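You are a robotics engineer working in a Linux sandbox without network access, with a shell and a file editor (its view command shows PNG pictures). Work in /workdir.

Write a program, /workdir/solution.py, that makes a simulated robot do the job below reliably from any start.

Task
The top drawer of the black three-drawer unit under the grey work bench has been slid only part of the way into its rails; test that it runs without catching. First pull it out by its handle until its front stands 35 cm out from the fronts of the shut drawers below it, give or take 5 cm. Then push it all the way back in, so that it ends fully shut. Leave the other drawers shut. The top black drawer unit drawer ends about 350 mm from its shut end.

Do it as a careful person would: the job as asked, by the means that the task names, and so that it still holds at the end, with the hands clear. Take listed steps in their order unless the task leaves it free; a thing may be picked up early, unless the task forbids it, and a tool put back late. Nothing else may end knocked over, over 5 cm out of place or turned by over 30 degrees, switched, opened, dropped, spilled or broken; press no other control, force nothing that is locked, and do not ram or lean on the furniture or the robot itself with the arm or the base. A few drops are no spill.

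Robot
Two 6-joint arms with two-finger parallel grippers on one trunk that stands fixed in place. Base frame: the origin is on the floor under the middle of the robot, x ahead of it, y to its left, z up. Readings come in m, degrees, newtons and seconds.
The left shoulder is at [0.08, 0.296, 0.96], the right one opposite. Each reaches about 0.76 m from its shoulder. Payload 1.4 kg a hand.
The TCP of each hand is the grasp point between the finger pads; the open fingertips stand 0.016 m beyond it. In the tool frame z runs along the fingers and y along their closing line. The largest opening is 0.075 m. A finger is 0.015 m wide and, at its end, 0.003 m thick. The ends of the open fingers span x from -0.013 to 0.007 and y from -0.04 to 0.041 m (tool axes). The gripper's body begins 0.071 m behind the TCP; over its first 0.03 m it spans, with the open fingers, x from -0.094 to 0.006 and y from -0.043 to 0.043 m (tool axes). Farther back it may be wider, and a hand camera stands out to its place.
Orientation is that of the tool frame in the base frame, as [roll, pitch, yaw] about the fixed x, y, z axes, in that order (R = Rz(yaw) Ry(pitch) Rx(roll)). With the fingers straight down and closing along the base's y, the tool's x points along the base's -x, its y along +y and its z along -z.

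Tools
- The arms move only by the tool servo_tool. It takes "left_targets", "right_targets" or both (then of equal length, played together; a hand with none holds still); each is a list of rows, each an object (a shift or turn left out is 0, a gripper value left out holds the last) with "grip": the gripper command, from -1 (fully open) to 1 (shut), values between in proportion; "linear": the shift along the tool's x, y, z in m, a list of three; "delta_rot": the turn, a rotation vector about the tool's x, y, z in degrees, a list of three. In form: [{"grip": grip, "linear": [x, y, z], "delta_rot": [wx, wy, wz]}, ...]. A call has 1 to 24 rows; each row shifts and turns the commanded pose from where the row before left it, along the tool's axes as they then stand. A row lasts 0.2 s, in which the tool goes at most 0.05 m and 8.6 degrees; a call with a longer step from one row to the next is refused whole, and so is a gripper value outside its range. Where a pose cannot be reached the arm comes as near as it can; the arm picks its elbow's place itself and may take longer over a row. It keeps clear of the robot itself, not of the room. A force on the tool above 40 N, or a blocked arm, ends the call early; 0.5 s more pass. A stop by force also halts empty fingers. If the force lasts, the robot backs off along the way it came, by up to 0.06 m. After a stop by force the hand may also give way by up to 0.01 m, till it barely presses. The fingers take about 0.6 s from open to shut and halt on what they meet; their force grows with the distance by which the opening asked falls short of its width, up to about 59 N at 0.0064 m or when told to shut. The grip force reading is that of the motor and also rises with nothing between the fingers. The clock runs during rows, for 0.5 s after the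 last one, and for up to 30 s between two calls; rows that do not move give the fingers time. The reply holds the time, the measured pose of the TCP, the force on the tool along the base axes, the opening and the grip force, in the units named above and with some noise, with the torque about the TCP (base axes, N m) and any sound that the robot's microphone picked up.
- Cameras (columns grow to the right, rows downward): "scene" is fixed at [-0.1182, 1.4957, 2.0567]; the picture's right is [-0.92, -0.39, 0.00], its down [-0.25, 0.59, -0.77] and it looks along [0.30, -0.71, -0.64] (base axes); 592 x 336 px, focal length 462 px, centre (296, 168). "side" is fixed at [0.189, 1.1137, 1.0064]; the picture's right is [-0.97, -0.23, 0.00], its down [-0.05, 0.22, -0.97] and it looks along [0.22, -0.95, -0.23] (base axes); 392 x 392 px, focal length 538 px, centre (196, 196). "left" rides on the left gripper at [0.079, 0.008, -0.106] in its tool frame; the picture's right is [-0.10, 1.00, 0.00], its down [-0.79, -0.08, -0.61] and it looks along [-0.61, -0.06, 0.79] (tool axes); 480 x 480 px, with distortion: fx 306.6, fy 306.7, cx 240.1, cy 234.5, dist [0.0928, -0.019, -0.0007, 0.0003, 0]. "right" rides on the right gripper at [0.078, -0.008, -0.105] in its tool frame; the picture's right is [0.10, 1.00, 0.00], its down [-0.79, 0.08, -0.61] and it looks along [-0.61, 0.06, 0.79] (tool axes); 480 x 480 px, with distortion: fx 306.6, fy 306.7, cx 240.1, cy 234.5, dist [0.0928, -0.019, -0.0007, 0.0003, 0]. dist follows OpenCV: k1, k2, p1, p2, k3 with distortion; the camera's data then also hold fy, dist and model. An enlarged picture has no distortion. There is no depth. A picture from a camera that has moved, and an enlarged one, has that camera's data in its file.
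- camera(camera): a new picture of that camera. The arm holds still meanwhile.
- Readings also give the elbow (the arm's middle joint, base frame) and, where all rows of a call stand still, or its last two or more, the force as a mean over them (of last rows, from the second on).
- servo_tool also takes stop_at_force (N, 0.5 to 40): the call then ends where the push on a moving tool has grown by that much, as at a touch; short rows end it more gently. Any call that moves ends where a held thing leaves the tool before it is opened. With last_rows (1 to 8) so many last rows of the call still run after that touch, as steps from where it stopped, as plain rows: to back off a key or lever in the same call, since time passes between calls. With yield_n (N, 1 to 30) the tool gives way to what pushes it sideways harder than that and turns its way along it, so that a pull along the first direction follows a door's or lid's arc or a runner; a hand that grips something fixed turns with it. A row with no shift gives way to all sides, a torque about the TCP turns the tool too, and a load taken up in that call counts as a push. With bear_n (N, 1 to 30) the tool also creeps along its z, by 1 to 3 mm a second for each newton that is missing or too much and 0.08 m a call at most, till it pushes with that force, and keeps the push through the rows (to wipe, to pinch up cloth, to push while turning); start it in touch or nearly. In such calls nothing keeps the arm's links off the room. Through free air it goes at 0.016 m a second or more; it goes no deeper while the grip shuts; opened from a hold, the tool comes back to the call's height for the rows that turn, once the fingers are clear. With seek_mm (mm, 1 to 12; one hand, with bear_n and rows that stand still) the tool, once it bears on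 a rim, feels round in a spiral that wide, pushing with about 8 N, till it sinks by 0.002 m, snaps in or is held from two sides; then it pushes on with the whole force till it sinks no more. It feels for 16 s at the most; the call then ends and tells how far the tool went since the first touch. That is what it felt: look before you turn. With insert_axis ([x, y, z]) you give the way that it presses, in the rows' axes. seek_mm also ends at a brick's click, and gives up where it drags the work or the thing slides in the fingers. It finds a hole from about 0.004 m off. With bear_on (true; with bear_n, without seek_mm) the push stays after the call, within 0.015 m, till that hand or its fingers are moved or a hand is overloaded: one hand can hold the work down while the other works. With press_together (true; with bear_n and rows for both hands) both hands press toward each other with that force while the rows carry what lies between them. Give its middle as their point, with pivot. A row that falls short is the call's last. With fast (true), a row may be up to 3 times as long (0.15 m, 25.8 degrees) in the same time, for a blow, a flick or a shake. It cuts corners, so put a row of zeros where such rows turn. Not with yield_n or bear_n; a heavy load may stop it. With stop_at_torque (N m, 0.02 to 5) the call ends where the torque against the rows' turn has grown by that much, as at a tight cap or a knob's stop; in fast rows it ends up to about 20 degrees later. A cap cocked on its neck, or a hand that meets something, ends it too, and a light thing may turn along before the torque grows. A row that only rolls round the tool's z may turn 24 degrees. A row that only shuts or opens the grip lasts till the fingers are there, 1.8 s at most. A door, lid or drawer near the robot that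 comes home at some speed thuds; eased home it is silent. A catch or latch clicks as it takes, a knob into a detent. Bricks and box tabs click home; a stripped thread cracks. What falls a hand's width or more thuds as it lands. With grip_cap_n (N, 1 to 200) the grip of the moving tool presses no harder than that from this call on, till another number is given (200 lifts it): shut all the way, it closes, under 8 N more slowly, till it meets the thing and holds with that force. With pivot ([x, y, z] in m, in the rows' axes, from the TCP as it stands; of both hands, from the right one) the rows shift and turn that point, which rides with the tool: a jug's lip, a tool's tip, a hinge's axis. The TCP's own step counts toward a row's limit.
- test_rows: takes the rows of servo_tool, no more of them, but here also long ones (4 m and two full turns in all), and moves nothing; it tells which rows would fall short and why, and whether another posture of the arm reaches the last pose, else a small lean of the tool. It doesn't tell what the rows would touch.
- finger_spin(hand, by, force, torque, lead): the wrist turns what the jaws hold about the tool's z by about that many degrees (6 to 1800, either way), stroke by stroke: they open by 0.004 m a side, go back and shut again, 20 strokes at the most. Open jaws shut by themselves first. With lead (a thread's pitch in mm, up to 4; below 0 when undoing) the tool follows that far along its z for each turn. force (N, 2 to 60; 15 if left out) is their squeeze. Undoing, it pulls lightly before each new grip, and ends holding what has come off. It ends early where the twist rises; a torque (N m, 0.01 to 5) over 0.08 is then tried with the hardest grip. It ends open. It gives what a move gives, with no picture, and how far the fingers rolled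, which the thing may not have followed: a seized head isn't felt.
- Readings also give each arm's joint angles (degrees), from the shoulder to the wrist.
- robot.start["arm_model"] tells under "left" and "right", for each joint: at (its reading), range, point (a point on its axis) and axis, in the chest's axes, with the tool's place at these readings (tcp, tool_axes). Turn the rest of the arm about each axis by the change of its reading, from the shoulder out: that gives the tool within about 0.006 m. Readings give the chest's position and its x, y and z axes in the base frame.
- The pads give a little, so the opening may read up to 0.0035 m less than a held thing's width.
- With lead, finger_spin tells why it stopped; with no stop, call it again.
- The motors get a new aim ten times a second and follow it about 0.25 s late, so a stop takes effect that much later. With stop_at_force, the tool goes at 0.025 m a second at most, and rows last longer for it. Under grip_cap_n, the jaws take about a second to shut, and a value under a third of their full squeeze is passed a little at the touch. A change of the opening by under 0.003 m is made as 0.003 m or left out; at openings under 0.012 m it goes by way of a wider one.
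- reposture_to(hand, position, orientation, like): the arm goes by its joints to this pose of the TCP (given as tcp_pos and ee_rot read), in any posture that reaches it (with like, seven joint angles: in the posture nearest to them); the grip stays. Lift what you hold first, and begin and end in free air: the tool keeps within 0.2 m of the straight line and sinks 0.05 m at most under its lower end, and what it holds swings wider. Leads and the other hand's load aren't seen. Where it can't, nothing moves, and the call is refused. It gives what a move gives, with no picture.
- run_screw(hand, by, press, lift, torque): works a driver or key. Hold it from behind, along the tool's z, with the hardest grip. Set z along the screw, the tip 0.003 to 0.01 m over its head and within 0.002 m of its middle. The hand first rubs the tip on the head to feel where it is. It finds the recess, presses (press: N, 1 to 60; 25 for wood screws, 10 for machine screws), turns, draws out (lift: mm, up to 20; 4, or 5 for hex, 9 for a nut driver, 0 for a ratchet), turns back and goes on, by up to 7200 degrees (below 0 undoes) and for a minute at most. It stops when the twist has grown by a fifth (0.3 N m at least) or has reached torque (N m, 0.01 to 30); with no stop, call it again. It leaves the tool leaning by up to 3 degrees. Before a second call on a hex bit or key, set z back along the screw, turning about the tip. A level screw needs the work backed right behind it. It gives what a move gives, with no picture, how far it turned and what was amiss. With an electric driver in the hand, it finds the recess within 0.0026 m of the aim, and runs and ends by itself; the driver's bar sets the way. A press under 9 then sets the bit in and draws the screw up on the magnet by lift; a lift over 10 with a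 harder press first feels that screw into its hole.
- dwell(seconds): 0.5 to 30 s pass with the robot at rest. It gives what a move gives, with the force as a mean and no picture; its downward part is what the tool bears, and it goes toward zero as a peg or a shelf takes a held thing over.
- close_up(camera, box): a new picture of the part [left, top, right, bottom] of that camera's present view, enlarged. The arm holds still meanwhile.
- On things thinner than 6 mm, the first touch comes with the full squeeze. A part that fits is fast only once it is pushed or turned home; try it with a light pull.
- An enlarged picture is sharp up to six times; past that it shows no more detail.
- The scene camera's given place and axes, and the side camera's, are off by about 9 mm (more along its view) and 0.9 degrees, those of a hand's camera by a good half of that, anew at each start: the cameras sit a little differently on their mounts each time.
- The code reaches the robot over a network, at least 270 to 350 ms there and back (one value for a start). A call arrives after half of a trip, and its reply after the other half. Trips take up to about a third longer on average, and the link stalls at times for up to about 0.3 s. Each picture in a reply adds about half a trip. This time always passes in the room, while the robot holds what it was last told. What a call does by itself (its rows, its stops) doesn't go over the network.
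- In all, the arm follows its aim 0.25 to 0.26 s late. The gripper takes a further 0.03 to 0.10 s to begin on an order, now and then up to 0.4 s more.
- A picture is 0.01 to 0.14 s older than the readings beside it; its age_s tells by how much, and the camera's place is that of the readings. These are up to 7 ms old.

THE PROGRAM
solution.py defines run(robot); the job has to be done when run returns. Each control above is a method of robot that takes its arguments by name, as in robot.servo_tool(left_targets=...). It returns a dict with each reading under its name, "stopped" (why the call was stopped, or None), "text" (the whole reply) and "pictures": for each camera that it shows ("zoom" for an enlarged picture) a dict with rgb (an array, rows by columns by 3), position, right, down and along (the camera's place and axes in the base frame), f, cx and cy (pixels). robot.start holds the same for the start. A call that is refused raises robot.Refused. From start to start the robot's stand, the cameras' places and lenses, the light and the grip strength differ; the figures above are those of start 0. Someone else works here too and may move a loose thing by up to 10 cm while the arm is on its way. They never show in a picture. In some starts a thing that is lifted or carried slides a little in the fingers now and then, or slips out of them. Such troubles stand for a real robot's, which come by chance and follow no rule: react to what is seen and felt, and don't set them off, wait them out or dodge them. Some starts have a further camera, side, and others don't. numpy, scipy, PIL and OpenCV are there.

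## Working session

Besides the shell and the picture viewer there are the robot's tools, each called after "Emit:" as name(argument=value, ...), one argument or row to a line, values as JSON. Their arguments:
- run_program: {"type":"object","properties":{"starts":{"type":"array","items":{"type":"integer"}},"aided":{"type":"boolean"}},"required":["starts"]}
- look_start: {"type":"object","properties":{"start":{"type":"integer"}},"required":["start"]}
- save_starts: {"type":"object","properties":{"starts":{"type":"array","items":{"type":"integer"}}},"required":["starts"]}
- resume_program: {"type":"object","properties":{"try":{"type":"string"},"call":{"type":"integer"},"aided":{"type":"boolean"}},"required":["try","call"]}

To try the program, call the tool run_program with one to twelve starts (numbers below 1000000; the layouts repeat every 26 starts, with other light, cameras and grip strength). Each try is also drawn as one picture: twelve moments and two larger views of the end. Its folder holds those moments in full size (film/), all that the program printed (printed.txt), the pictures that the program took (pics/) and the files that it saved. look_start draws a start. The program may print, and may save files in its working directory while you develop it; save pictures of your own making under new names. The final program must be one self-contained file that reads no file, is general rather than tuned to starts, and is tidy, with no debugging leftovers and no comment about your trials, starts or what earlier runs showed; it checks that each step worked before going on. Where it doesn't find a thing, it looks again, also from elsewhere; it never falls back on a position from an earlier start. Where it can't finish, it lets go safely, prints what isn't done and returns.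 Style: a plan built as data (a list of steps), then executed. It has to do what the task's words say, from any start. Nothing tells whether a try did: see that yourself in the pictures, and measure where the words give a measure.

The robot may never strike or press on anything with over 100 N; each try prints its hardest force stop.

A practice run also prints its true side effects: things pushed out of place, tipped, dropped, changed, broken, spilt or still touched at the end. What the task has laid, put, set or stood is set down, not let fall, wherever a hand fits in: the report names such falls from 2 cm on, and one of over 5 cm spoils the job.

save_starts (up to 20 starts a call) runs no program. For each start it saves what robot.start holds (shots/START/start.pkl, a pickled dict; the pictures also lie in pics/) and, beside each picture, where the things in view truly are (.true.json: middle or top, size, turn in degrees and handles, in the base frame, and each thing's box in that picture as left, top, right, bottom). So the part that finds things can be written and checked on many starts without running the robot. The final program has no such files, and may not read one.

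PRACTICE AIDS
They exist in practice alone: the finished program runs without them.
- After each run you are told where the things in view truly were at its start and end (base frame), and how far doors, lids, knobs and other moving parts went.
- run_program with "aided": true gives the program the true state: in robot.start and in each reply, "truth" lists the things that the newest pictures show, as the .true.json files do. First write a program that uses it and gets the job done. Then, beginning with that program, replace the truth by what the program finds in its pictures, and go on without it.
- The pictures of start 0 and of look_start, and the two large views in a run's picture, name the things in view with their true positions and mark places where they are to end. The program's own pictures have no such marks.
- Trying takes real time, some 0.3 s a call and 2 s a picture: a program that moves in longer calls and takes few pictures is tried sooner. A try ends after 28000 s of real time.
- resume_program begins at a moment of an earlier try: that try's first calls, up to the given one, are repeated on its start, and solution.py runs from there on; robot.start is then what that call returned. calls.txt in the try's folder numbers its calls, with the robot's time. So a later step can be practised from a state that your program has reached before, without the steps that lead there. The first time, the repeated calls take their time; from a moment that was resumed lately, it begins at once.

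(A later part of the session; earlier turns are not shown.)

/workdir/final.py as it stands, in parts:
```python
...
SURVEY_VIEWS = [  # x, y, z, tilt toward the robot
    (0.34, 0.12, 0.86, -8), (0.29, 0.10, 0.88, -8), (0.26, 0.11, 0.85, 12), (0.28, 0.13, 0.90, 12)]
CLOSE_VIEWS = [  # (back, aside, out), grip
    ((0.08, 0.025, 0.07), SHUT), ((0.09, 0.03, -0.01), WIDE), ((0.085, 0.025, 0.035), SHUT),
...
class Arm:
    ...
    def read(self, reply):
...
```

```bash
cd /workdir && python3 - <<'E'
s=open('final.py').read()
a="""    (0.34, 0.12, 0.86, -8), (0.29, 0.10, 0.88, -8), (0.26, 0.11, 0.85, 12), (0.28, 0.13, 0.90, 12)]"""
assert a in s
s=s.replace(a,"""    (0.34, 0.12, 0.86, -8), (0.29, 0.10, 0.88, -8), (0.26, 0.11, 0.85, 12),
    (0.28, 0.13, 0.90, 12), (0.32, 0.15, 0.93, -8), (0.42, 0.10, 0.92, -8)]""")
open('final.py','w').write(s)
E
cp final.py solution.py; python3 -c "import solution"; python3 -m pyflakes solution.py 2>&1 | head; awk 'length>120' solution.py; sed -n '1,62p;272,600p' solution.py
```

```text
python3.13: No module named pyflakes
"""Pulls the top drawer of the unit under the bench out to 35 cm by its handle, then pushes it shut.

The hand cameras find the bar handles; those of the shut drawers give the line from which the
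opening is measured. The hand rolls round the bar on the way: upright near the robot's trunk,
flat under the bench. Lengths are in metres, yaws in radians, other angles in degrees.
"""
import re
from collections import namedtuple

import cv2
import numpy as np
from scipy import ndimage
from scipy.spatial.transform import Rotation

# The job.
GOAL_OPENING = 0.35
GOAL_TOLERANCE = 0.045
SIGHT_ERROR = 0.02          # of an opening as the camera measures it
FLUSH_TOLERANCE = 0.012
HOME_ZONE = 0.045           # the last stretch, through which the drawer is eased
FORCE_LIMIT = 33.0          # N; a drawer that takes more than this has caught
RETRIES = 6

# The handles: a level steel bar on two posts.
BAR_LENGTH, BAR_WIDTH, POST_SPAN = 0.168, 0.012, 0.128
LEAST_SCORE = 0.45
TOP_HANDLE_BOX = ([0.19, -0.25, 0.48], [0.70, 0.25, 0.70])

# The robot.
HAND_LENGTH = 0.186         # from the wrist to the TCP
WRIST_LAG = 0.006           # how far the wrist trails its command with the drawer in hand
MOST_TRAIL = 0.018          # how far the hand can trail its command in free air
MOST_ROWS = 24
FREE_STRIDE, SLOW_STRIDE, HOME_STRIDE = 0.03, 0.006, 0.0015
WIDE, READY, OPEN, LOOSE, SHUT = -0.6, -0.28, 0.0, 0.25, 1.0
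GRIP_ASIDE, GRIP_DEPTH = 0.025, 0.011
LOOK_SWING = -12            # brings both posts of a handle into the hand camera's view
FINGERS_DOWN = np.diag([-1.0, 1.0, -1.0])
REST_PLACE = (0.33, 0.33, 0.92)

# Places to look from, in the order in which they are tried.
SURVEY_VIEWS = [  # x, y, z, tilt toward the robot
    (0.34, 0.12, 0.86, -8), (0.29, 0.10, 0.88, -8), (0.26, 0.11, 0.85, 12),
    (0.28, 0.13, 0.90, 12), (0.32, 0.15, 0.93, -8), (0.42, 0.10, 0.92, -8)]
CLOSE_VIEWS = [  # (back, aside, out), grip
    ((0.08, 0.025, 0.07), SHUT), ((0.09, 0.03, -0.01), WIDE), ((0.085, 0.025, 0.035), SHUT),
    ((0.13, 0.01, 0.08), SHUT), ((0.18, 0.04, 0.0), WIDE)]
LOW_VIEWS = [  # out, aside, up
    (0.085, 0.03, -0.04), (0.085, 0.06, 0.0), (0.10, 0.01, -0.07)]
FLUSH_VIEWS = [  # out, aside, up
    (0.16, 0.04, 0.07), (0.19, 0.01, 0.06), (0.15, 0.08, 0.08), (0.21, 0.04, 0.12)]

Handle = namedtuple("Handle", "middle yaw score")
Pose = namedtuple("Pose", "position axes")
Step = namedtuple("Step", "name action again_from")


class Setback(Exception):
    """A step did not work."""


# ---------------------------------------------------------------- seeing
        self.shut_line = None       # a point on the handle of a shut drawer
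        self.farthest = None        # the top handle's place at the end of the pull
        self.hand_to_bar = None     # set while the fingers are round the bar
        self.grip_depth = GRIP_DEPTH
        self.grip_shift = 0.0       # along the fingers' closing line, from the bar as seen to the bar as felt
        self.trunk_margin = 0.0     # grows where the robot finds a way too near its trunk
        self.latched = False
        self.most_drag = 0.0

    @property
    def outward(self):
        return self.run_line / np.linalg.norm(self.run_line)

    @property
    def opening(self):
        return float((self.bar - self.shut_line) @ self.outward)

    @property
    def holding(self):
        return BAR_WIDTH / 3 < self.arm.width < 1.5 * BAR_WIDTH

    # Postures.

    def beside_bar(self, out, aside, up):
        """A point so far from the bar's middle toward the robot, toward the working arm's side, and up."""
        return self.bar + out * self.outward + aside * self.arm.side * level_axes(self.yaw)[1] + [0, 0, up]

    def behind_bar(self, back, aside, out=0.0):
        """A point so far back from the bar on the way along which the fingers come to it."""
        dip = np.radians(max(self.working_dip(), self.least_dip(self.bar[0], self.working_swing())))
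        return self.beside_bar(out + back * np.cos(dip), aside, back * np.sin(dip))

    def working_dip(self, further=0.0):
        """The dip that keeps the hand under the bench's edge when the drawer is so much further out."""
        opening = np.inf if self.shut_line is None else self.opening + further
        return np.interp(opening, [0.05, 0.2], [36, 72])

    def working_swing(self):
        """The hand's lean along the bar: more of it reaches further out, less of it nearer to the trunk."""
        return LOOK_SWING if self.shut_line is None else np.interp(self.shut_line[0], [0.56, 0.65], [-14, 30])

    def room_at(self, x, swing):
        """How far this x lies beyond the nearest place of the wrist that keeps the forearm off the trunk."""
        return x - np.interp(swing, [-15, 0, 30], [0.212, 0.222, 0.241]) - self.trunk_margin

    def least_dip(self, x, swing):
        return np.degrees(np.arccos(np.clip(self.room_at(x, swing) / HAND_LENGTH, -1, 1)))

    def widest_grip(self):
        """The more upright the hand has to be, the less room its inner finger has beside the drawer's front."""
        return float(np.interp(self.least_dip(self.bar[0], self.working_swing()), [64, 80], [READY, LOOSE]))

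    def dip_of(self, axes):
        closing = axes[:, 1] * self.arm.side
        return np.degrees(np.arctan2(-closing @ self.outward, closing[2]))

    def hand_pose(self, position, dip, swing=None, wrist_lag=0.0):
        """The hand closing across the bar, with its camera outward and at least this dip."""
        swing = self.working_swing() if swing is None else swing
        dip = max(dip, self.least_dip(position[0] + wrist_lag, swing))
        ahead = np.array([[0, 0, 1], [self.arm.side, 0, 0], [0, self.arm.side, 0]])
        aimed = Rotation.from_euler("yz", [np.radians(dip), self.yaw]).as_matrix() @ ahead
        return Pose(position, aimed @ Rotation.from_euler("y", -swing, degrees=True).as_matrix())

    # Looking and feeling.

    def pictures_from(self, views, dip, swing=LOOK_SWING):
        """A picture for each view (a place and a grip) that is in reach, taken when it is asked for."""
        for place, grip in views:
            pose = self.hand_pose(place, dip, swing)
            if self.arm.reaches(pose):
                self.arm.travel(pose, grip=grip)
                yield self.arm.picture()

    def check_grip(self):
        """Where the bar was missed or lost, the next grip goes deeper."""
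        if not self.holding:
            self.grip_depth = min(self.grip_depth + 0.005, GRIP_DEPTH + 0.01)
            raise Setback("the handle is not between the fingers")

    def sliding_aim(self, distance):
        """The aim for a further stretch: it keeps the pull along the rails and drops any across them."""
        arm = self.arm
        place = arm.position + self.outward * (distance + (arm.aim.position - arm.position) @ self.outward)
        dip = self.working_dip(distance) + self.dip_of(arm.aim.axes) - self.dip_of(arm.axes)
        while self.trunk_margin < 0.03:
            aim = self.hand_pose(place, dip, wrist_lag=np.sign(distance) * WRIST_LAG)
            if arm.clears_trunk(aim):
                return aim
            self.trunk_margin += 0.002
        self.trunk_margin = 0.0
        raise Setback("the arm has no room")

    def slide(self, distance, stride=SLOW_STRIDE):
        """Moves the held drawer out by about this distance (in, if negative); tells how far it followed."""
        spare_force = max(FORCE_LIMIT - float(np.linalg.norm(self.arm.force)), 3.0)
        self.arm.command(self.sliding_aim(distance), stride=stride, stop_at_force=spare_force)
        before, self.bar = self.bar, self.arm.position + self.hand_to_bar
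        self.check_grip()
        shift = np.sign(distance) * (self.bar - before) * [1, 1, 0]
        self.run_line = self.run_line + shift
        return shift @ self.outward

    def slide_to(self, opening):
        """Moves the held drawer to this opening, or as near to it as the upright hand has room for."""
        def left():
            return min(opening - self.opening, self.room_at(self.arm.position[0], self.working_swing()))

        sense = np.sign(opening - self.opening)
        for _ in range(14):
            stretch = min(sense * left(), 0.05)
            if stretch < 0.004:
                return
            if self.slide(sense * stretch) < stretch / 3 and abs(left()) < 0.015:
                return
            if self.arm.stopped:
                break
            self.most_drag = max(self.most_drag, abs(self.arm.force @ self.outward))
        raise Setback(f"the drawer did not run on from {self.opening * 100:.0f} cm out")

    # Steps.

    def survey(self):
        """Looks down with both hands till two pictures agree on the top handle; the nearer arm takes the job."""
        self.withdraw()
        seen = []
        for x, y, z, tilt in SURVEY_VIEWS:
            axes = Rotation.from_euler("y", tilt, degrees=True).as_matrix() @ FINGERS_DOWN
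            for arm in self.arms:
                arm.command(Pose(np.array([x, arm.side * y, z]), axes), grip=SHUT)
            for handle in filter(None, [find_handle(arm.picture(), *TOP_HANDLE_BOX) for arm in self.arms]):
                seen.append(handle)
                alike = [other for other in seen if np.linalg.norm(other.middle - handle.middle) < 0.08]
                if len(alike) > 1:
                    self.bar = np.mean([other.middle for other in alike], 0)
                    self.yaw = np.mean([other.yaw for other in alike])
                    if self.shut_line is None:
                        self.run_line = -0.2 * level_axes(self.yaw)[0]
                        self.arm, self.idle_arm = self.arms if self.bar[1] > 0 else self.arms[::-1]
                    self.rest(self.idle_arm)
                    return
        raise Setback("no handle was seen")

    def look_closely(self):
        views = [(self.behind_bar(*offset), grip) for offset, grip in CLOSE_VIEWS]
        for picture in self.pictures_from(views, self.working_dip()):
            handle = find_handle(picture, self.bar - [0.12, 0.1, 0.05], self.bar + [0.12, 0.1, 0.05])
            if handle:
                self.bar, self.yaw = handle.middle, handle.yaw
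                return
        raise Setback("the top handle was not seen from close by")

    def find_shut_line(self):
        """Looks under the top drawer for the handle of a shut one, unless that is known."""
        if self.shut_line is not None:
            return
        views = [(self.beside_bar(*offset), SHUT) for offset in LOW_VIEWS]
        for picture in self.pictures_from(views, self.working_dip()):
            handle = find_handle(picture, self.bar + [-0.03, -0.09, -0.5], self.bar + [0.4, 0.09, -0.12])
            if handle:
                self.shut_line = handle.middle
                print(f"The top drawer stands {self.opening * 100:.1f} cm out.")
                return
        raise Setback("no handle of a lower drawer was seen")

    def take_handle(self):
        """Grips the bar. A finger that glances off it is pushed away from it, which mends the next aim."""
        closing = self.hand_pose(self.bar, self.working_dip()).axes[:, 1]
        over_bar, round_bar = (
            self.hand_pose(self.behind_bar(back, GRIP_ASIDE) + self.grip_shift * closing, self.working_dip())
            for back in (0.04, -self.grip_depth))
        self.arm.travel(over_bar, grip=self.widest_grip())
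        self.hand_to_bar = self.bar - round_bar.position
        self.arm.command(self.arm.aim_for(round_bar), stride=SLOW_STRIDE, stop_at_force=20)
        shortfall = round_bar.position - self.arm.position
        self.grip_shift += shortfall @ closing / 2
        if shortfall @ round_bar.axes[:, 2] > self.grip_depth + BAR_WIDTH / 2:
            raise Setback("the fingers met something on their way to the handle")
        self.arm.set_grip(SHUT)
        self.check_grip()
        self.hand_to_bar = self.bar - self.arm.position
        self.grip_shift = -self.hand_to_bar @ closing

    def pull_out(self):
        """Pulls the drawer out and lets it stand there by itself, unless that has been done."""
        if self.farthest is not None:
            return
        self.slide_to(GOAL_OPENING)
        self.arm.relax()
        self.arm.set_grip(LOOSE)
        self.robot.dwell(seconds=2)
        self.arm.set_grip(SHUT)
        self.check_grip()
        self.bar = self.arm.position + self.hand_to_bar
        if abs(self.opening - GOAL_OPENING) > GOAL_TOLERANCE + SIGHT_ERROR:
            raise Setback(f"the drawer stands {self.opening * 100:.1f} cm out")
        self.farthest = self.bar
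        print(f"Pulled out to {self.opening * 100:.1f} cm.")

    def push_shut(self):
        """Pushes the drawer in and eases it home: on to the click and a little more, or till it goes no further."""
        if self.opening > HOME_ZONE:
            self.slide_to(HOME_ZONE)
        for _ in range(14):
            followed = self.slide(-0.01, HOME_STRIDE)
            self.latched = self.arm.heard_click
            if self.latched and not self.arm.stopped:
                self.slide(-0.007, HOME_STRIDE / 2)
            if self.latched or (self.arm.stopped and followed < 0.003):
                return
        raise Setback("the drawer did not come to its stop")

    def let_go(self):
        if self.hand_to_bar is None:
            return
        self.arm.relax()
        if self.holding:
            self.arm.set_grip(max(OPEN, self.widest_grip()))
        if self.holding:
            raise Setback("the fingers did not open")
        away = self.arm.position + self.behind_bar(0.1, 0) - self.bar
        self.arm.command(self.hand_pose(away, self.dip_of(self.arm.axes)), stride=FREE_STRIDE / 2)
        if np.linalg.norm(self.arm.position - away) > 0.05:
            raise Setback("the hand did not come away")
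        self.hand_to_bar = None

    def check_flush(self):
        """Sees that the top handle lies in line with the two below it."""
        views = [(self.beside_bar(*offset), SHUT) for offset in FLUSH_VIEWS]
        for picture in self.pictures_from(views, dip=58, swing=-3):
            handles = [find_handle(picture, self.bar + [-0.08, -0.07, low], self.bar + [0.1, 0.07, high])
                       for low, high in ((-0.05, 0.05), (-0.27, -0.1), (-0.5, -0.3))]
            if all(handles):
                top, middle, bottom = (handle.middle for handle in handles)
                in_line = bottom + (middle - bottom) * (top[2] - bottom[2]) / (middle[2] - bottom[2])
                proud = (top - in_line) @ self.outward
                if proud > FLUSH_TOLERANCE:
                    raise Setback(f"the drawer is still {proud * 100:.1f} cm out")
                print(f"The top handle is in line with the lower ones to {abs(proud) * 1000:.0f} mm.")
                return
        if not self.latched:
            raise Setback("the drawer was neither heard nor seen to shut")

    def check_travel(self):
        """The way back to the stop tells once more how far out the drawer stood."""
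        travel = (self.farthest - self.bar) @ self.outward
        if abs(travel - GOAL_OPENING) > GOAL_TOLERANCE:
            self.shut_line, self.farthest = self.bar, None
            raise Setback(f"the drawer had stood {travel * 100:.1f} cm out")
        print(f"The drawer ran {travel * 100:.1f} cm to its stop; it took about {self.most_drag:.0f} N at most.")

    def withdraw(self):
        self.let_go()
        if self.arm:
            self.rest(self.arm)

    @staticmethod
    def rest(arm):
        arm.travel(Pose(np.multiply(REST_PLACE, [1, arm.side, 1]), FINGERS_DOWN), grip=OPEN)


PLAN = [
    Step("find the top drawer", Job.survey, again_from="find the top drawer"),
    Step("look at its handle", Job.look_closely, again_from="find the top drawer"),
    Step("measure how far it stands out", Job.find_shut_line, again_from="look at its handle"),
    Step("aim at the handle", Job.look_closely, again_from="find the top drawer"),
    Step("take the handle", Job.take_handle, again_from="aim at the handle"),
    Step("pull the drawer out to 35 cm", Job.pull_out, again_from="aim at the handle"),
    Step("push it shut", Job.push_shut, again_from="aim at the handle"),
    Step("let go of the handle", Job.let_go, again_from="let go of the handle"),
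    Step("see that the drawer is shut", Job.check_flush, again_from="aim at the handle"),
    Step("check how far it ran", Job.check_travel, again_from="aim at the handle"),
    Step("bring the hand clear", Job.withdraw, again_from="bring the hand clear"),
]


def attempt(job, name, action):
    """Runs one action and tells whether it worked."""
    try:
        action(job)
    except (Setback, job.robot.Refused) as trouble:
        print(f"Could not {name}: {trouble}.")
        return False
    return True


def run(robot):
    job = Job(robot)
    names = [step.name for step in PLAN]
    index, retries = 0, RETRIES
    while index < len(PLAN):
        step = PLAN[index]
        if attempt(job, step.name, step.action):
            index += 1
        elif retries and attempt(job, "let go of the handle", Job.let_go):
            index, retries = names.index(step.again_from), retries - 1
        else:
            attempt(job, "bring the hand clear", Job.withdraw)
            print("Not done: " + "; ".join(names[index:]) + ".")
            return
    print("Done: the top drawer ran out and back in, and is shut.")
```

Emit:
run_program(
  starts=[1000,1001,1002,1003,1004,1005,1006,1007,1008,1009,1010,1011],
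)

```text
start 1000: the program ran to its end; ended at 83 s after 54 calls; force stops 0; side effects: none; picture: runs/019_start1000/film.png
truly, at the start (base frame, m): top black drawer unit drawer middle [0.714, 0.07, 0.571], slid to 0.2 (shut 0.0, open 0.485); masking tape middle [0.678, 0.02, 0.565], turned -90.0 degrees
truly, at the end (base frame, m): top black drawer unit drawer middle [0.914, 0.07, 0.571], slid to 0.0002 (shut 0.0, open 0.485)
truly, parts that move: top black drawer unit drawer slides from 0 (shut) to 485 (open) mm: 200 at the start, 0 to 328.3 on the way, 0.2 at the end; middle black drawer unit drawer slides from 0 (shut) to 485 (open) mm: 0 at the start, 0 to 0 on the way, 0 at the end
The top drawer stands 21.2 cm out.
Pulled out to 34.5 cm.
The top handle is in line with the lower ones to 2 mm.
The drawer ran 33.1 cm to its stop; it took about 10 N at most.
Done: the top drawer ran out and back in, and is shut.

start 1001: the program ran to its end; ended at 81 s after 54 calls; force stops 0; side effects: none; picture: runs/019_start1001/film.png
truly, at the start (base frame, m): top black drawer unit drawer middle [0.714, -0.03, 0.571], slid to 0.2 (shut 0.0, open 0.485); masking tape middle [0.678, -0.08, 0.565], turned -90.0 degrees
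truly, at the end (base frame, m): top black drawer unit drawer middle [0.914, -0.03, 0.571], slid to 0.0001 (shut 0.0, open 0.485)
truly, parts that move: top black drawer unit drawer slides from 0 (shut) to 485 (open) mm: 200 at the start, -0 to 328.7 on the way, 0.1 at the end; middle black drawer unit drawer slides from 0 (shut) to 485 (open) mm: 0 at the start, 0 to 0 on the way, 0 at the end
The top drawer stands 21.6 cm out.
Pulled out to 35.0 cm.
The top handle is in line with the lower ones to 1 mm.
The drawer ran 33.2 cm to its stop; it took about 8 N at most.
Done: the top drawer ran out and back in, and is shut.

start 1002: the program ran to its end; ended at 88 s after 60 calls; force stops 0; side effects: none; picture: runs/019_start1002/film.png
truly, at the start (base frame, m): top black drawer unit drawer middle [0.664, 0.02, 0.571], slid to 0.2 (shut 0.0, open 0.485); masking tape middle [0.628, -0.03, 0.565], turned -90.0 degrees
truly, at the end (base frame, m): top black drawer unit drawer middle [0.864, 0.02, 0.571], slid to 0.0001 (shut 0.0, open 0.485)
truly, parts that move: top black drawer unit drawer slides from 0 (shut) to 485 (open) mm: 200 at the start, -0 to 337.1 on the way, 0.1 at the end; middle black drawer unit drawer slides from 0 (shut) to 485 (open) mm: 0 at the start, 0 to 0 on the way, 0 at the end
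The top drawer stands 20.3 cm out.
Pulled out to 34.4 cm.
The top handle is in line with the lower ones to 4 mm.
The drawer ran 33.8 cm to its stop; it took about 7 N at most.
Done: the top drawer ran out and back in, and is shut.

start 1003: the program ran to its end; ended at 85 s after 60 calls; force stops 0; side effects: none; picture: runs/019_start1003/film.png
truly, at the start (base frame, m): top black drawer unit drawer middle [0.614, -0.03, 0.571], slid to 0.2 (shut 0.0, open 0.485); masking tape middle [0.578, -0.08, 0.565], turned -90.0 degrees; trigger middle [0.861, -0.273, 0.945], turned to -0.0 degrees (shut 0.0, open 20.0); clear bottle's nozzle middle [0.852, -0.278, 0.977], turned to 90.0 degrees (shut 0.0, open 90.0)
truly, at the end (base frame, m): top black drawer unit drawer middle [0.814, -0.03, 0.571], slid to -0.0 (shut 0.0, open 0.485)
truly, parts that move: top black drawer unit drawer slides from 0 (shut) to 485 (open) mm: 200 at the start, -0 to 340 on the way, -0 at the end; trigger turns from 0 (shut) to 20 (open) degrees: -0 at the start, -0 to -0 on the way, -0 at the end; clear bottle's nozzle turns from 0 (shut) to 90 (open) degrees: 90 at the start, 90 to 90 on the way, 90 at the end; middle black drawer unit drawer slides from 0 (shut) to 485 (open) mm: 0 at the start, 0 to 0 on the way, 0 at the end
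The top drawer stands 19.4 cm out.
Pulled out to 33.6 cm.
The top handle is in line with the lower ones to 1 mm.
The drawer ran 34.2 cm to its stop; it took about 7 N at most.
Done: the top drawer ran out and back in, and is shut.

start 1004: the program ran to its end; ended at 90 s after 60 calls; force stops 0; side effects: none; picture: runs/019_start1004/film.png
truly, at the start (base frame, m): top black drawer unit drawer middle [0.664, 0.02, 0.571], slid to 0.2 (shut 0.0, open 0.485); masking tape middle [0.628, -0.03, 0.565], turned -90.0 degrees
truly, at the end (base frame, m): top black drawer unit drawer middle [0.864, 0.02, 0.571], slid to 0.0001 (shut 0.0, open 0.485)
truly, parts that move: top black drawer unit drawer slides from 0 (shut) to 485 (open) mm: 200 at the start, -0 to 335.6 on the way, 0.1 at the end; middle black drawer unit drawer slides from 0 (shut) to 485 (open) mm: 0 at the start, 0 to 0 on the way, 0 at the end
The top drawer stands 20.7 cm out.
Pulled out to 34.7 cm.
The top handle is in line with the lower ones to 6 mm.
The drawer ran 33.7 cm to its stop; it took about 10 N at most.
Done: the top drawer ran out and back in, and is shut.

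start 1005: the program ran to its end; ended at 92 s after 62 calls; force stops 0; side effects: none; picture: runs/019_start1005/film.png
truly, at the start (base frame, m): top black drawer unit drawer middle [0.714, -0.03, 0.571], slid to 0.2 (shut 0.0, open 0.485); masking tape middle [0.678, -0.08, 0.565], turned -90.0 degrees
truly, at the end (base frame, m): top black drawer unit drawer middle [0.914, -0.03, 0.571], slid to 0.0002 (shut 0.0, open 0.485)
truly, parts that move: top black drawer unit drawer slides from 0 (shut) to 485 (open) mm: 200 at the start, -0 to 343.7 on the way, 0.2 at the end; middle black drawer unit drawer slides from 0 (shut) to 485 (open) mm: 0 at the start, 0 to 0 on the way, 0 at the end
The top drawer stands 19.8 cm out.
Pulled out to 34.6 cm.
The top handle is in line with the lower ones to 1 mm.
The drawer ran 36.4 cm to its stop; it took about 9 N at most.
Done: the top drawer ran out and back in, and is shut.

start 1006: the program ran to its end; ended at 89 s after 60 calls; force stops 0; side effects: none; picture: runs/019_start1006/film.png
truly, at the start (base frame, m): top black drawer unit drawer middle [0.714, -0.03, 0.571], slid to 0.2 (shut 0.0, open 0.485); masking tape middle [0.678, -0.08, 0.565], turned -90.0 degrees
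truly, at the end (base frame, m): top black drawer unit drawer middle [0.914, -0.03, 0.571], slid to 0.0002 (shut 0.0, open 0.485)
truly, parts that move: top black drawer unit drawer slides from 0 (shut) to 485 (open) mm: 200 at the start, -0 to 347 on the way, 0.2 at the end; middle black drawer unit drawer slides from 0 (shut) to 485 (open) mm: 0 at the start, 0 to 0 on the way, 0 at the end
The top drawer stands 20.1 cm out.
Pulled out to 34.9 cm.
The top handle is in line with the lower ones to 5 mm.
The drawer ran 35.3 cm to its stop; it took about 8 N at most.
Done: the top drawer ran out and back in, and is shut.

start 1007: the program ran to its end; ended at 84 s after 60 calls; force stops 0; side effects: none; picture: runs/019_start1007/film.png
truly, at the start (base frame, m): top black drawer unit drawer middle [0.714, -0.03, 0.571], slid to 0.2 (shut 0.0, open 0.485); masking tape middle [0.678, -0.08, 0.565], turned -90.0 degrees
truly, at the end (base frame, m): top black drawer unit drawer middle [0.914, -0.03, 0.571], slid to 0.0001 (shut 0.0, open 0.485)
truly, parts that move: top black drawer unit drawer slides from 0 (shut) to 485 (open) mm: 200 at the start, -0 to 340.9 on the way, 0.1 at the end; middle black drawer unit drawer slides from 0 (shut) to 485 (open) mm: 0 at the start, 0 to 0 on the way, 0 at the end
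The top drawer stands 20.6 cm out.
Pulled out to 34.9 cm.
The top handle is in line with the lower ones to 5 mm.
The drawer ran 34.8 cm to its stop; it took about 8 N at most.
Done: the top drawer ran out and back in, and is shut.

start 1008: the program ran to its end; ended at 90 s after 64 calls; force stops 0; side effects: none; picture: runs/019_start1008/film.png
truly, at the start (base frame, m): top black drawer unit drawer middle [0.664, 0.02, 0.571], slid to 0.2 (shut 0.0, open 0.485); masking tape middle [0.628, -0.03, 0.565], turned -90.0 degrees
truly, at the end (base frame, m): top black drawer unit drawer middle [0.864, 0.02, 0.571], slid to 0.0 (shut 0.0, open 0.485)
truly, parts that move: top black drawer unit drawer slides from 0 (shut) to 485 (open) mm: 200 at the start, -0 to 349.7 on the way, 0 at the end; middle black drawer unit drawer slides from 0 (shut) to 485 (open) mm: 0 at the start, 0 to 0 on the way, 0 at the end
The top drawer stands 19.6 cm out.
Pulled out to 34.8 cm.
The top handle is in line with the lower ones to 4 mm.
The drawer ran 36.3 cm to its stop; it took about 9 N at most.
Done: the top drawer ran out and back in, and is shut.

start 1009: the program ran to its end; ended at 115 s after 84 calls; force stops 0; side effects: none; picture: runs/019_start1009/film.png
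truly, at the start (base frame, m): top black drawer unit drawer middle [0.614, -0.03, 0.571], slid to 0.2 (shut 0.0, open 0.485); masking tape middle [0.578, -0.08, 0.565], turned -90.0 degrees
truly, at the end (base frame, m): top black drawer unit drawer middle [0.814, -0.03, 0.571], slid to -0.0 (shut 0.0, open 0.485)
truly, parts that move: top black drawer unit drawer slides from 0 (shut) to 485 (open) mm: 200 at the start, -0 to 341.7 on the way, -0 at the end; middle black drawer unit drawer slides from 0 (shut) to 485 (open) mm: 0 at the start, 0 to 0 on the way, 0 at the end
The top drawer stands 18.2 cm out.
Pulled out to 33.2 cm.
Could not see that the drawer is shut: the drawer is still 8.7 cm out.
The top handle is in line with the lower ones to 6 mm.
The drawer ran 35.9 cm to its stop; it took about 14 N at most.
Done: the top drawer ran out and back in, and is shut.

start 1010: the program ran to its end; ended at 93 s after 66 calls; force stops 0; side effects: none; picture: runs/019_start1010/film.png
truly, at the start (base frame, m): top black drawer unit drawer middle [0.664, 0.02, 0.571], slid to 0.2 (shut 0.0, open 0.485); masking tape middle [0.628, -0.03, 0.565], turned -90.0 degrees
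truly, at the end (base frame, m): top black drawer unit drawer middle [0.864, 0.02, 0.571], slid to 0.0001 (shut 0.0, open 0.485)
truly, parts that move: top black drawer unit drawer slides from 0 (shut) to 485 (open) mm: 200 at the start, -0 to 356.2 on the way, 0.1 at the end; middle black drawer unit drawer slides from 0 (shut) to 485 (open) mm: 0 at the start, 0 to 0 on the way, 0 at the end
The top drawer stands 19.0 cm out.
Pulled out to 34.6 cm.
The top handle is in line with the lower ones to 5 mm.
The drawer ran 37.3 cm to its stop; it took about 10 N at most.
Done: the top drawer ran out and back in, and is shut.

start 1011: the program ran to its end; ended at 87 s after 62 calls; force stops 0; side effects: none; picture: runs/019_start1011/film.png
truly, at the start (base frame, m): top black drawer unit drawer middle [0.714, -0.03, 0.571], slid to 0.2 (shut 0.0, open 0.485); masking tape middle [0.678, -0.08, 0.565], turned -90.0 degrees
truly, at the end (base frame, m): top black drawer unit drawer middle [0.914, -0.03, 0.571], slid to 0.0001 (shut 0.0, open 0.485)
truly, parts that move: top black drawer unit drawer slides from 0 (shut) to 485 (open) mm: 200 at the start, -0 to 340.4 on the way, 0.1 at the end; middle black drawer unit drawer slides from 0 (shut) to 485 (open) mm: 0 at the start, 0 to 0 on the way, 0 at the end
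The top drawer stands 20.2 cm out.
Pulled out to 34.7 cm.
The top handle is in line with the lower ones to 5 mm.
The drawer ran 35.5 cm to its stop; it took about 9 N at most.
Done: the top drawer ran out and back in, and is shut.
```

```bash
cd /workdir && ls runs/019_start1009/pics; sed -n '48,70p' runs/019_start1009/calls.txt | cut -c1-220; cat $(ls runs/019_start1009/pics/*.json | tail -1)
```

```text
000_left.json
000_left.png
000_right.json
000_right.png
000_scene.json
000_scene.png
000_side.json
000_side.png
003_left.json
003_left.png
004_right.json
004_right.png
010_right.json
010_right.png
013_right.json
013_right.png
017_right.json
017_right.png
064_right.json
064_right.png
067_right.json
067_right.png
101_right.json
101_right.png
48 66.2 s servo_tool
49 67.4 s servo_tool
50 69.7 s servo_tool
51 70.0 s test_rows
52 71.4 s servo_tool
53 71.8 s camera
54 72.6 s test_rows
55 74.1 s servo_tool
56 74.5 s camera
57 76.6 s servo_tool
58 79.4 s servo_tool
59 80.9 s servo_tool
60 81.4 s test_rows
61 82.8 s servo_tool
62 83.1 s test_rows
63 85.3 s servo_tool
64 85.7 s test_rows
65 87.9 s servo_tool
66 88.2 s test_rows
67 90.4 s servo_tool
68 90.7 s test_rows
69 93.0 s servo_tool
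70 93.4 s test_rows
{"position": [0.3747, -0.1561, 0.7403], "right": [-0.8155, -0.2178, -0.5363], "down": [-0.4862, 0.7604, 0.4306], "along": [0.3141, 0.6118, -0.726], "f": 306.6, "cx": 240.1, "cy": 234.5, "fy": 306.7, "dist": [0.0928, -0.019, -0.0007, 0.0003, 0], "model": "radial", "age_s": 0.04}
```

View /workdir/runs/019_start1009/film.png

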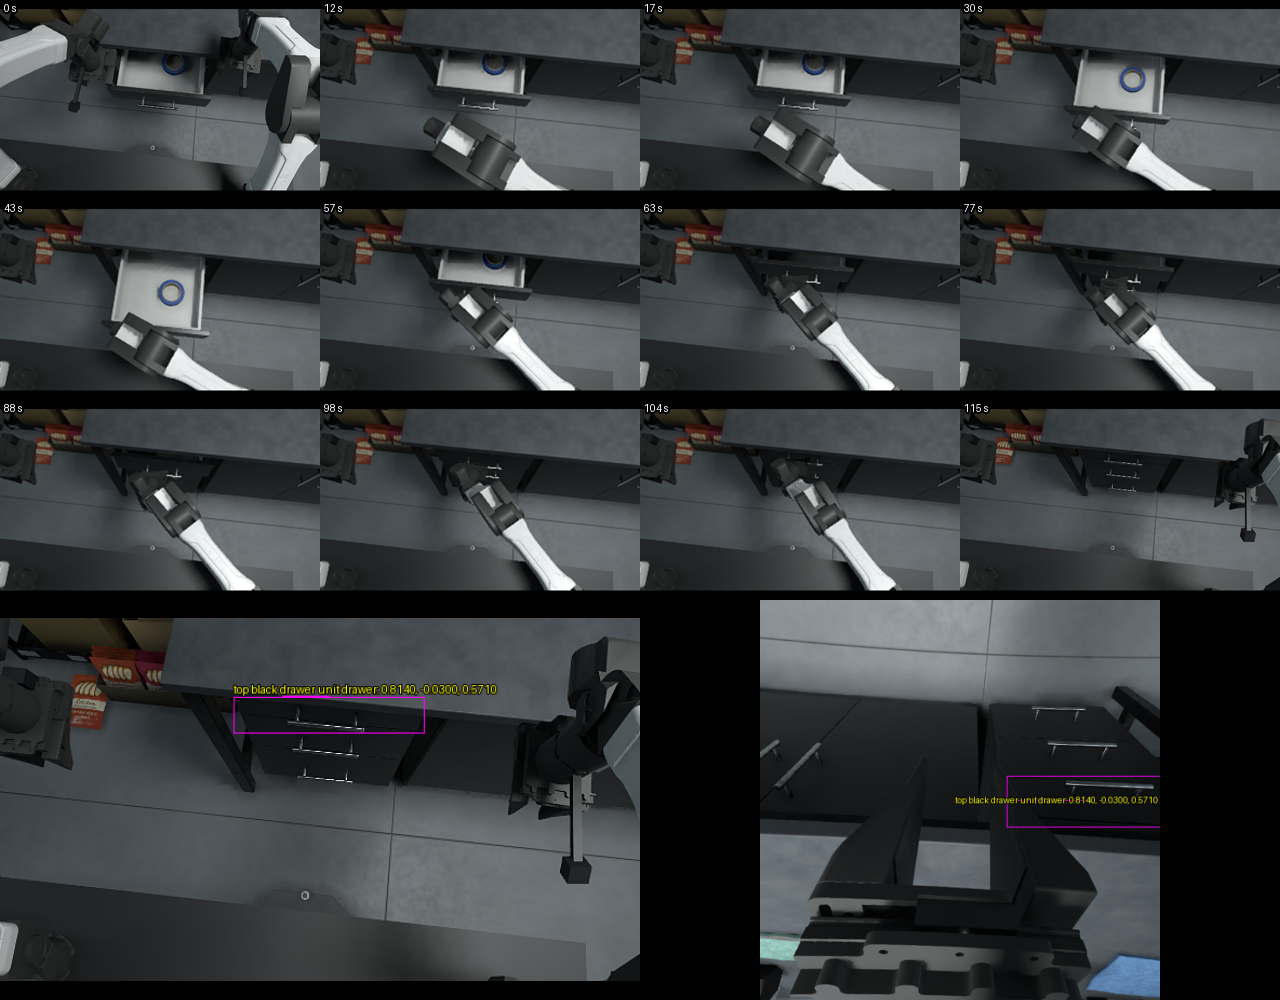

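```bash
cd /workdir && sed -n '15,48p' runs/019_start1009/calls.txt | tr '\n' ';'; cat final.py dbg.txt snaps.txt > solution.py
```

```text
15 19.4 s servo_tool;16 22.7 s servo_tool;17 24.1 s servo_tool;18 24.4 s test_rows;19 27.2 s servo_tool;20 27.7 s test_rows;21 30.5 s servo_tool;22 30.8 s test_rows;23 31.1 s test_rows;24 31.5 s test_rows;25 31.8 s test_rows;26 34.6 s servo_tool;27 34.9 s test_rows;28 35.3 s test_rows;29 37.1 s servo_tool;30 38.9 s servo_tool;31 40.2 s servo_tool;32 43.0 s dwell;33 44.2 s servo_tool;34 44.5 s test_rows;35 47.4 s servo_tool;36 47.7 s test_rows;37 50.5 s servo_tool;38 50.9 s test_rows;39 53.7 s servo_tool;40 54.0 s test_rows;41 56.8 s servo_tool;42 57.1 s test_rows;43 60.0 s servo_tool;44 60.3 s test_rows;45 63.2 s servo_tool;46 63.6 s test_rows;47 65.1 s servo_tool;48 66.2 s servo_tool;
```

Emit:
run_program(
  starts=[1009],
)

```text
start 1009: the program ran to its end; ended at 115 s after 85 calls; force stops 0; side effects: none; picture: runs/020_start1009/film.png
truly, at the start (base frame, m): top black drawer unit drawer middle [0.614, -0.03, 0.571], slid to 0.2 (shut 0.0, open 0.485); masking tape middle [0.578, -0.08, 0.565], turned -90.0 degrees
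truly, at the end (base frame, m): top black drawer unit drawer middle [0.814, -0.03, 0.571], slid to 0.0 (shut 0.0, open 0.485)
truly, parts that move: top black drawer unit drawer slides from 0 (shut) to 485 (open) mm: 200 at the start, 0 to 341.5 on the way, 0 at the end; middle black drawer unit drawer slides from 0 (shut) to 485 (open) mm: 0 at the start, 0 to 0 on the way, 0 at the end
The top drawer stands 18.1 cm out.
Pulled out to 33.2 cm.
Could not push it shut: the drawer did not run on from 6 cm out.
The top handle is in line with the lower ones to 2 mm.
The drawer ran 35.7 cm to its stop; it took about 8 N at most.
Done: the top drawer ran out and back in, and is shut.
```

```bash
cd /workdir && cut -c1-330 runs/020_start1009/trace.txt; echo; grep slide runs/013_start114/trace.txt | cut -c1-170
```

```text
attempt/survey 1.1 l [0.3424 0.1176 0.8594] err [ 2. -2. -1.] [-0.3  0.5 -0.1] dip 155 F [ 5.5 -2.7 -0.4] w 0.0 [ 31  21   0 107  46  94  30] 
attempt/survey 3.5 r [ 0.3415 -0.1186  0.8567] err [ 2.  1. -3.] [-0.   0.5  0. ] dip 41 F [ 3.6  1.6 -0.4] w 0.0 [ 31  21   0 107  45  94  31] 
  SEEN (array([ 0.3525, -0.0149,  0.5704]), -0.5, 0.7)
  SEEN (array([ 0.342 , -0.0318,  0.5858]), 4.1, 0.67)
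rest/travel 7.6 l [0.3255 0.3319 0.9169] err [-2. -1. -4.] [0.3 0.2 0.6] dip -50 F [-1.2 -0.3 -1.6] w 0.0381 [ -6  10   0 108  62  91  -5] 
pictures_from/travel 11.5 r [ 0.2498 -0.0528  0.6597] err [-2. -0.  2.] [ 0.2  0.2 -0.7] dip 78 F [-0.7 -3.   2.6] w 0.0 [ 64  57   0 108  20 106 -25] 
  SEEN (array([ 0.3627, -0.0334,  0.5762]), 4.6, 0.78)
pictures_from/travel 14.3 r [ 0.2811 -0.0628  0.5363] err [-1.  3.  2.] [ 0.2  0.1 -0.1] dip 72 F [-1.6 -0.1  3.8] w 0.0 [ 62  82   0  95   3 112 -31] 
  SEEN (array([ 0.5437, -0.0331,  0.1532]), 4.3, 0.7)
pictures_from/travel 17.1 r [ 0.2683 -0.0671  0.6435] err [ 3. -3. -4.] [-0.3 -0.3  0.3] dip 74 F [ 2.3  2.7 -3.7] w 0.0 [ 63  59   0 110  13 110 -30] 
  SEEN (array([ 0.3638, -0.0335,  0.5759]), 4.6, 0.79)
take_handle/travel 19.2 r [ 0.346  -0.0548  0.6198] err [-1.  2.  3.] [ 0.1  0.4 -0.3] dip 68 F [-2.6 -4.8  5.3] w 0.0484 [ 55  69   0  96  12 116 -37] 
attempt/take_handle 22.5 r [ 0.3707 -0.0568  0.5649] err [-1.  3.  2.] [ 0.4  0.3 -0.3] dip 67 F [-3.4 -2.6  5. ] w 0.0484 [ 52  81   0  86   9 116 -40] 
_g/set_grip 23.9 r [ 0.3765 -0.0555  0.5681] err [5. 4. 5.] [ 0.4 -1.1 -0.5] dip 66 F [-1.   0.7  0.8] w 0.009 [ 52  81   0  85   8 117 -40] 
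slide_to/slide 27.2 r [ 0.3398 -0.0547  0.5681] err [19.  3.  0.] [ 0.8 -4.3 -0.3] dip 69 F [ 5.5  3.5 -5.9] w 0.009 [ 56  79   0  90   9 115 -36] 
slide_to/slide 30.5 r [ 0.2919 -0.0559  0.5686] err [21.  0.  0.] [ 0.1 -4.9 -0.5] dip 71 F [ 4.  -0.5 -0.7] w 0.009 [ 61  77   0  94  11 113 -30] 
slide_to/slide 34.6 r [ 0.2444 -0.0565  0.5682] err [23.  1. -0.] [-0.  -5.5 -0.6] dip 82 F [ 5.8  2.  -3.5] w 0.0087 [ 64  76   0  95  18 104 -28] 
slide_to/slide 37.1 r [ 0.2229 -0.0567  0.5686] err [28.  1.  0.] [ 0.3 -6.9 -0.7] dip 89 F [ 2.8 -4.6  2.6] w 0.0087 [ 65  76   0  94  22  98 -28] 
pull_out/relax 39.0 r [ 0.2248 -0.0567  0.5685] err [ 2.  0. -0.] [-0.1 -0.5 -0.2] dip 89 F [-0.9 -2.2  0.2] w 0.0087 [ 64  76   0  94  22  98 -28] 
_g/set_grip 41.2 r [ 0.2248 -0.0568  0.5685] err [ 2. -0. -0.] [-0.1 -0.5 -0.3] dip 89 F [-0.8 -1.3  1.4] w 0.0279 [ 64  76   0  94  22  98 -28] 
_g/set_grip 45.5 r [ 0.2248 -0.0567  0.5685] err [ 2.  0. -0.] [-0.1 -0.5 -0.3] dip 89 F [-0.6 -1.3 -0.1] w 0.0087 [ 64  76   0  94  22  98 -28] 
slide_to/slide 48.8 r [ 0.2516 -0.0561  0.567 ] err [-21.  -0.  -2.] [-0.3  5.5 -1.1] dip 81 F [-4.7  3.1  2. ] w 0.0087 [ 63  76   0  95  17 104 -28] 
slide_to/slide 52.0 r [ 0.3042 -0.0561  0.5659] err [-19.  -2.  -1.] [-0.2  4.5 -0.6] dip 71 F [-5.7 -1.5  6.5] w 0.0087 [ 60  78   0  93  10 113 -32] 
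slide_to/slide 55.1 r [ 0.3561 -0.0562  0.5653] err [-17.  -1.  -1.] [-0.4  3.1 -0.8] dip 71 F [-8.2 -4.9  9.3] w 0.0087 [ 53  81   0  84  14 114 -38] 
slide_to/slide 58.4 r [ 0.4091 -0.0558  0.5656] err [-14.  -1.   0.] [-0.5  3.  -0.3] dip 60 F [-5.7 -0.7  5.9] w 0.0084 [ 50  84   0  81   4 121 -43] 
slide_to/slide 61.5 r [ 0.4638 -0.055   0.5675] err [-9. -0.  2.] [-1.3  1.2 -0. ] dip 46 F [-5.9 -1.9  5.7] w 0.0084 [ 48  89   0  76 -10 131 -51] 
slide_to/slide 64.8 r [ 0.4986 -0.0526  0.5689] err [-22.   2.   1.] [-2.1  7.1 -0. ] dip 42 F [ 4.4  4.3 -1.4] w 0.0084 [ 45  93   0  68 -12 132 -56] {'stopped in row 8 (right hand)': "the force on the tool changed by as much as was asked; the commanded pose now lies on the row's line, as far along as the tool got"}
let_go/relax 65.8 r [ 0.4987 -0.0528  0.5689] err [ 0. -0.  0.] [0. 0. 0.] dip 42 F [1.8 2.7 0.4] w 0.0081 [ 45  93   0  68 -12 132 -56] 
_g/set_grip 68.0 r [ 0.4912 -0.0549  0.561 ] err [-7. -2. -8.] [-0.9  1.5  0.5] dip 43 F [-0.5  0.9 -1.6] w 0.0372 [ 46  94   0  69 -12 131 -56] 
attempt/let_go 70.3 r [ 0.4104 -0.0601  0.6153] err [-2. -4. -7.] [-0.6 -0.1  0.3] dip 43 F [ 2.3  1.4 -4.6] w 0.0372 [ 53  76   0  98 -17 134 -45] 
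pictures_from/travel 71.9 r [ 0.3547 -0.0567  0.6241] err [-2. -2. -9.] [-0.8 -0.1  0.2] dip 44 F [ 2.1  2.3 -4.7] w 0.0 [ 60  71   0 107 -16 134 -37] 
  SEEN (array([ 0.4846, -0.0326,  0.5726]), 7.8, 0.69)
take_handle/travel 74.2 r [ 0.4625 -0.0544  0.6142] err [-0.  0.  3.] [-0.6 -0.6 -0.4] dip 37 F [-1.9 -3.3  4.9] w 0.048 [ 49  81   0  91 -27 134 -56] 
attempt/take_handle 77.4 r [ 0.4982 -0.0523  0.5772] err [-3.  5.  8.] [-0.5 -2.  -0.5] dip 37 F [-4.6  2.   2.5] w 0.048 [ 46  92   0  76 -27 132 -60] 
_g/set_grip 78.8 r [ 0.5014 -0.0537  0.5762] err [0. 3. 7.] [-0.1 -1.7 -0.4] dip 37 F [-4.4 -1.4  5.2] w 0.0096 [ 45  92   0  76 -27 131 -61] 
slide_to/slide 80.7 r [ 0.506  -0.0539  0.5763] err [-9. -0.  0.] [-0.  -0.7 -0.6] dip 37 F [-7.2 -2.8  6.1] w 0.0096 [ 45  92   0  74 -25 132 -61] 
push_shut/slide 83.3 r [ 0.516  -0.054   0.5761] err [-9. -0. -0.] [-0.4 -0.2 -0.8] dip 36 F [-7.7 -2.5  7.4] w 0.0096 [ 44  94   0  71 -24 132 -62] 
push_shut/slide 85.9 r [ 0.5269 -0.0541  0.5763] err [-8. -0.  0.] [-0.6 -0.2 -0.8] dip 36 F [-7.8 -2.1  6.4] w 0.0096 [ 43  95   0  68 -24 132 -63] 
push_shut/slide 88.5 r [ 0.5358 -0.054   0.5763] err [-10.  -0.   0.] [-0.6 -0.2 -0.8] dip 36 F [-9.5 -4.9  7.2] w 0.0096 [ 42  96   0  66 -23 131 -64] 
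push_shut/slide 91.1 r [ 0.5473 -0.0542  0.5763] err [-8. -1.  0.] [-0.5 -0.3 -0.8] dip 36 F [-10.5  -3.7   6.5] w 0.0096 [ 41  97   0  62 -21 130 -65] 
push_shut/slide 93.8 r [ 0.5581 -0.054   0.5761] err [-7. -0. -0.] [-0.5 -0.5 -0.9] dip 36 F [-11.5  -6.6  10.9] w 0.0096 [ 41  99   0  58 -19 130 -66] 
push_shut/slide 96.3 r [ 0.5692 -0.054   0.5763] err [-6. -0.  0.] [-0.5 -0.6 -0.9] dip 36 F [-8.5 -4.2  6.7] w 0.0096 [ 40 101   0  53 -17 129 -66] 
push_shut/slide 98.9 r [ 0.5843 -0.0511  0.5766] err [-1.  3.  0.] [ 0.7 -0.5  0.5] dip 36 F [-7.9 -6.1  4.8] w 0.0096 [ 39 102   0  49 -15 127 -68] {'heard': 'click'}
push_shut/slide 102.1 r [ 0.5856 -0.0539  0.5759] err [-7. -3. -1.] [-0.5 -0.3 -1.1] dip 36 F [-10.3  -5.3   8. ] w 0.0096 [ 39 104   0  45 -12 128 -67] 
let_go/relax 103.3 r [ 0.5847 -0.0527  0.5763] err [-1.  1.  0.] [ 0.2 -0.4  0.2] dip 36 F [-3.4 -1.5  4.6] w 0.0096 [ 39 104   0  46 -13 129 -67] 
_g/set_grip 105.5 r [ 0.5837 -0.0536  0.5756] err [-2.  0. -0.] [ 0.1 -0.4  0.2] dip 36 F [ 3.1  3.  -2.2] w 0.0378 [ 39 104   0  46 -13 129 -67] 
attempt/let_go 107.7 r [ 0.5017 -0.0597  0.6247] err [ -1.  -5. -10.] [-0.8  0.4  0. ] dip 36 F [ 3.5  3.1 -5.9] w 0.0378 [ 45  82   0  87 -28 132 -62] 
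pictures_from/travel 109.7 r [ 0.4141 -0.0726  0.6474] err [-1. -2. -5.] [-1.  -0.7 -0.1] dip 57 F [ 2.6  2.  -3.6] w 0.0 [ 46  61   0 111 -18 113 -56] 
  SEEN (array([ 0.5688, -0.0216,  0.5707]), 6.3, 0.6)
  SEEN (array([ 0.5576, -0.0308,  0.4   ]), 5.3, 0.74)
  SEEN (array([ 0.5447, -0.0399,  0.1624]), 4.8, 0.7)
# 0.008 -14
rest/travel 114.4 r [ 0.3239 -0.3282  0.918 ] err [-7. -1. -7.] [-0.3  0.3  0.2] dip -147 F [ 1.8  0.6 -2.4] w 0.0381 [ -5   9   0 109  61  90  -5] 

slide_to/slide 27.3 r [ 0.3406 -0.059   0.5771] err [15.  1.  0.] [ 0.6 -2.3 -0.2] dip 69 F [ 5.  -1.4  0.3] w 0.0101 [ 54  74   0  97   3 112 -37] 
slide_to/slide 30.6 r [ 0.2956 -0.06    0.5775] err [20. -2.  0.] [-0.1 -4.4 -0.3] dip 70 F [ 4.6  0.4 -0.2] w 0.0101 [ 60  73   0 102   3 112 -31] 
slide_to/slide 33.8 r [ 0.2501 -0.0606  0.577 ] err [24. -1. -1.] [-0.4 -6.4 -0.4] dip 79 F [ 5.7 -1.6  0.1] w 0.0099 [ 63  72   0 103   8 104 -27] 
slide_to/slide 37.2 r [ 0.2274 -0.0613  0.5771] err [33. -1.  0.] [-0.3 -9.5 -0.5] dip 87 F [ 2.8 -5.8  0.3] w 0.0099 [ 63  72   0 102  13  98 -28] 
slide_to/slide 38.8 r [ 0.2273 -0.0613  0.5773] err [41. -0.  0.] [ -0.4 -11.7  -0.6] dip 87 F [ 5.6 -4.2 -0.7] w 0.0099 [ 63  72   0 102  14  98 -28] 
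slide_to/slide 51.2 r [ 0.2536 -0.0623  0.576 ] err [-24.   1.  -1.] [ 0.5  5.7 -0.8] dip 80 F [-4.8  2.   2.6] w 0.0099 [ 62  71   0 104   7 103 -28] 
slide_to/slide 54.4 r [ 0.3089 -0.0618  0.5752] err [-18.   1.  -1.] [ 0.2  4.7 -0.5] dip 71 F [-2.6  2.4  3.7] w 0.0099 [ 57  73   0 100   3 111 -33] 
slide_to/slide 57.7 r [ 0.3598 -0.0621  0.5746] err [-17.  -0.  -1.] [ 0.2  3.2 -0.6] dip 71 F [-5.7 -1.2  4.5] w 0.0099 [ 51  76   0  92   6 111 -40] 
slide_to/slide 61.1 r [ 0.4132 -0.0618  0.574 ] err [-14.   0.  -1.] [ 0.3  2.7 -0.2] dip 61 F [-5.1  0.2  6.5] w 0.0097 [ 48  79   0  88  -1 116 -45] 
slide_to/slide 64.6 r [ 0.4678 -0.0611  0.574 ] err [-9.  1.  0.] [-0.3  1.8 -0.2] dip 48 F [-8.  -4.9 10.9] w 0.0097 [ 46  85   0  82 -13 125 -51] 
slide_to/slide 67.8 r [ 0.5196 -0.0602  0.5748] err [-8.  1.  1.] [-0.8  1.2 -0.4] dip 36 F [-8.  -2.8  8.1] w 0.0095 [ 43  94   0  72 -27 131 -60] 
push_shut/slide 70.5 r [ 0.5301 -0.0603  0.5747] err [-7. -0. -0.] [-0.8  0.2 -0.4] dip 35 F [-6.5 -2.1  5. ] w 0.0095 [ 42  95   0  69 -26 131 -61] 
push_shut/slide 73.2 r [ 0.5394 -0.0599  0.5746] err [-8.  0. -0.] [-0.6 -0.1 -0.4] dip 36 F [-7.  -2.3  3.9] w 0.0095 [ 41  96   0  66 -24 130 -62] 
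push_shut/slide 75.9 r [ 0.5526 -0.0598  0.5746] err [-5.  0.  0.] [-0.7  0.  -0.6] dip 36 F [-7.3 -3.9  5. ] w 0.0095 [ 40  97   0  62 -20 129 -62] 
push_shut/slide 78.6 r [ 0.5598 -0.0603  0.5747] err [-7. -1.  0.] [-0.7  0.2 -0.6] dip 36 F [-7.5 -3.   5.7] w 0.0095 [ 40  98   0  59 -19 129 -63] 
push_shut/slide 81.4 r [ 0.5766 -0.0595  0.5744] err [-1.  1. -0.] [-0.   0.4  0.2] dip 36 F [-3.9 -3.5  4.8] w 0.0095 [ 38 100   0  54 -17 127 -64] 
push_shut/slide 84.0 r [ 0.5815 -0.0599  0.574 ] err [-6. -0. -0.] [-1.1  0.5 -0.9] dip 36 F [-11.9  -6.2   8.9] w 0.0095 [ 38 102   0  48 -13 128 -64] {'heard': 'click'}
push_shut/slide 86.7 r [ 0.5824 -0.06    0.574 ] err [-13.  -0.   0.] [-1.8  0.5 -1.9] dip 36 F [-16.4  -5.4  12.3] w 0.0092 [ 38 104   0  46 -11 129 -64] 
```

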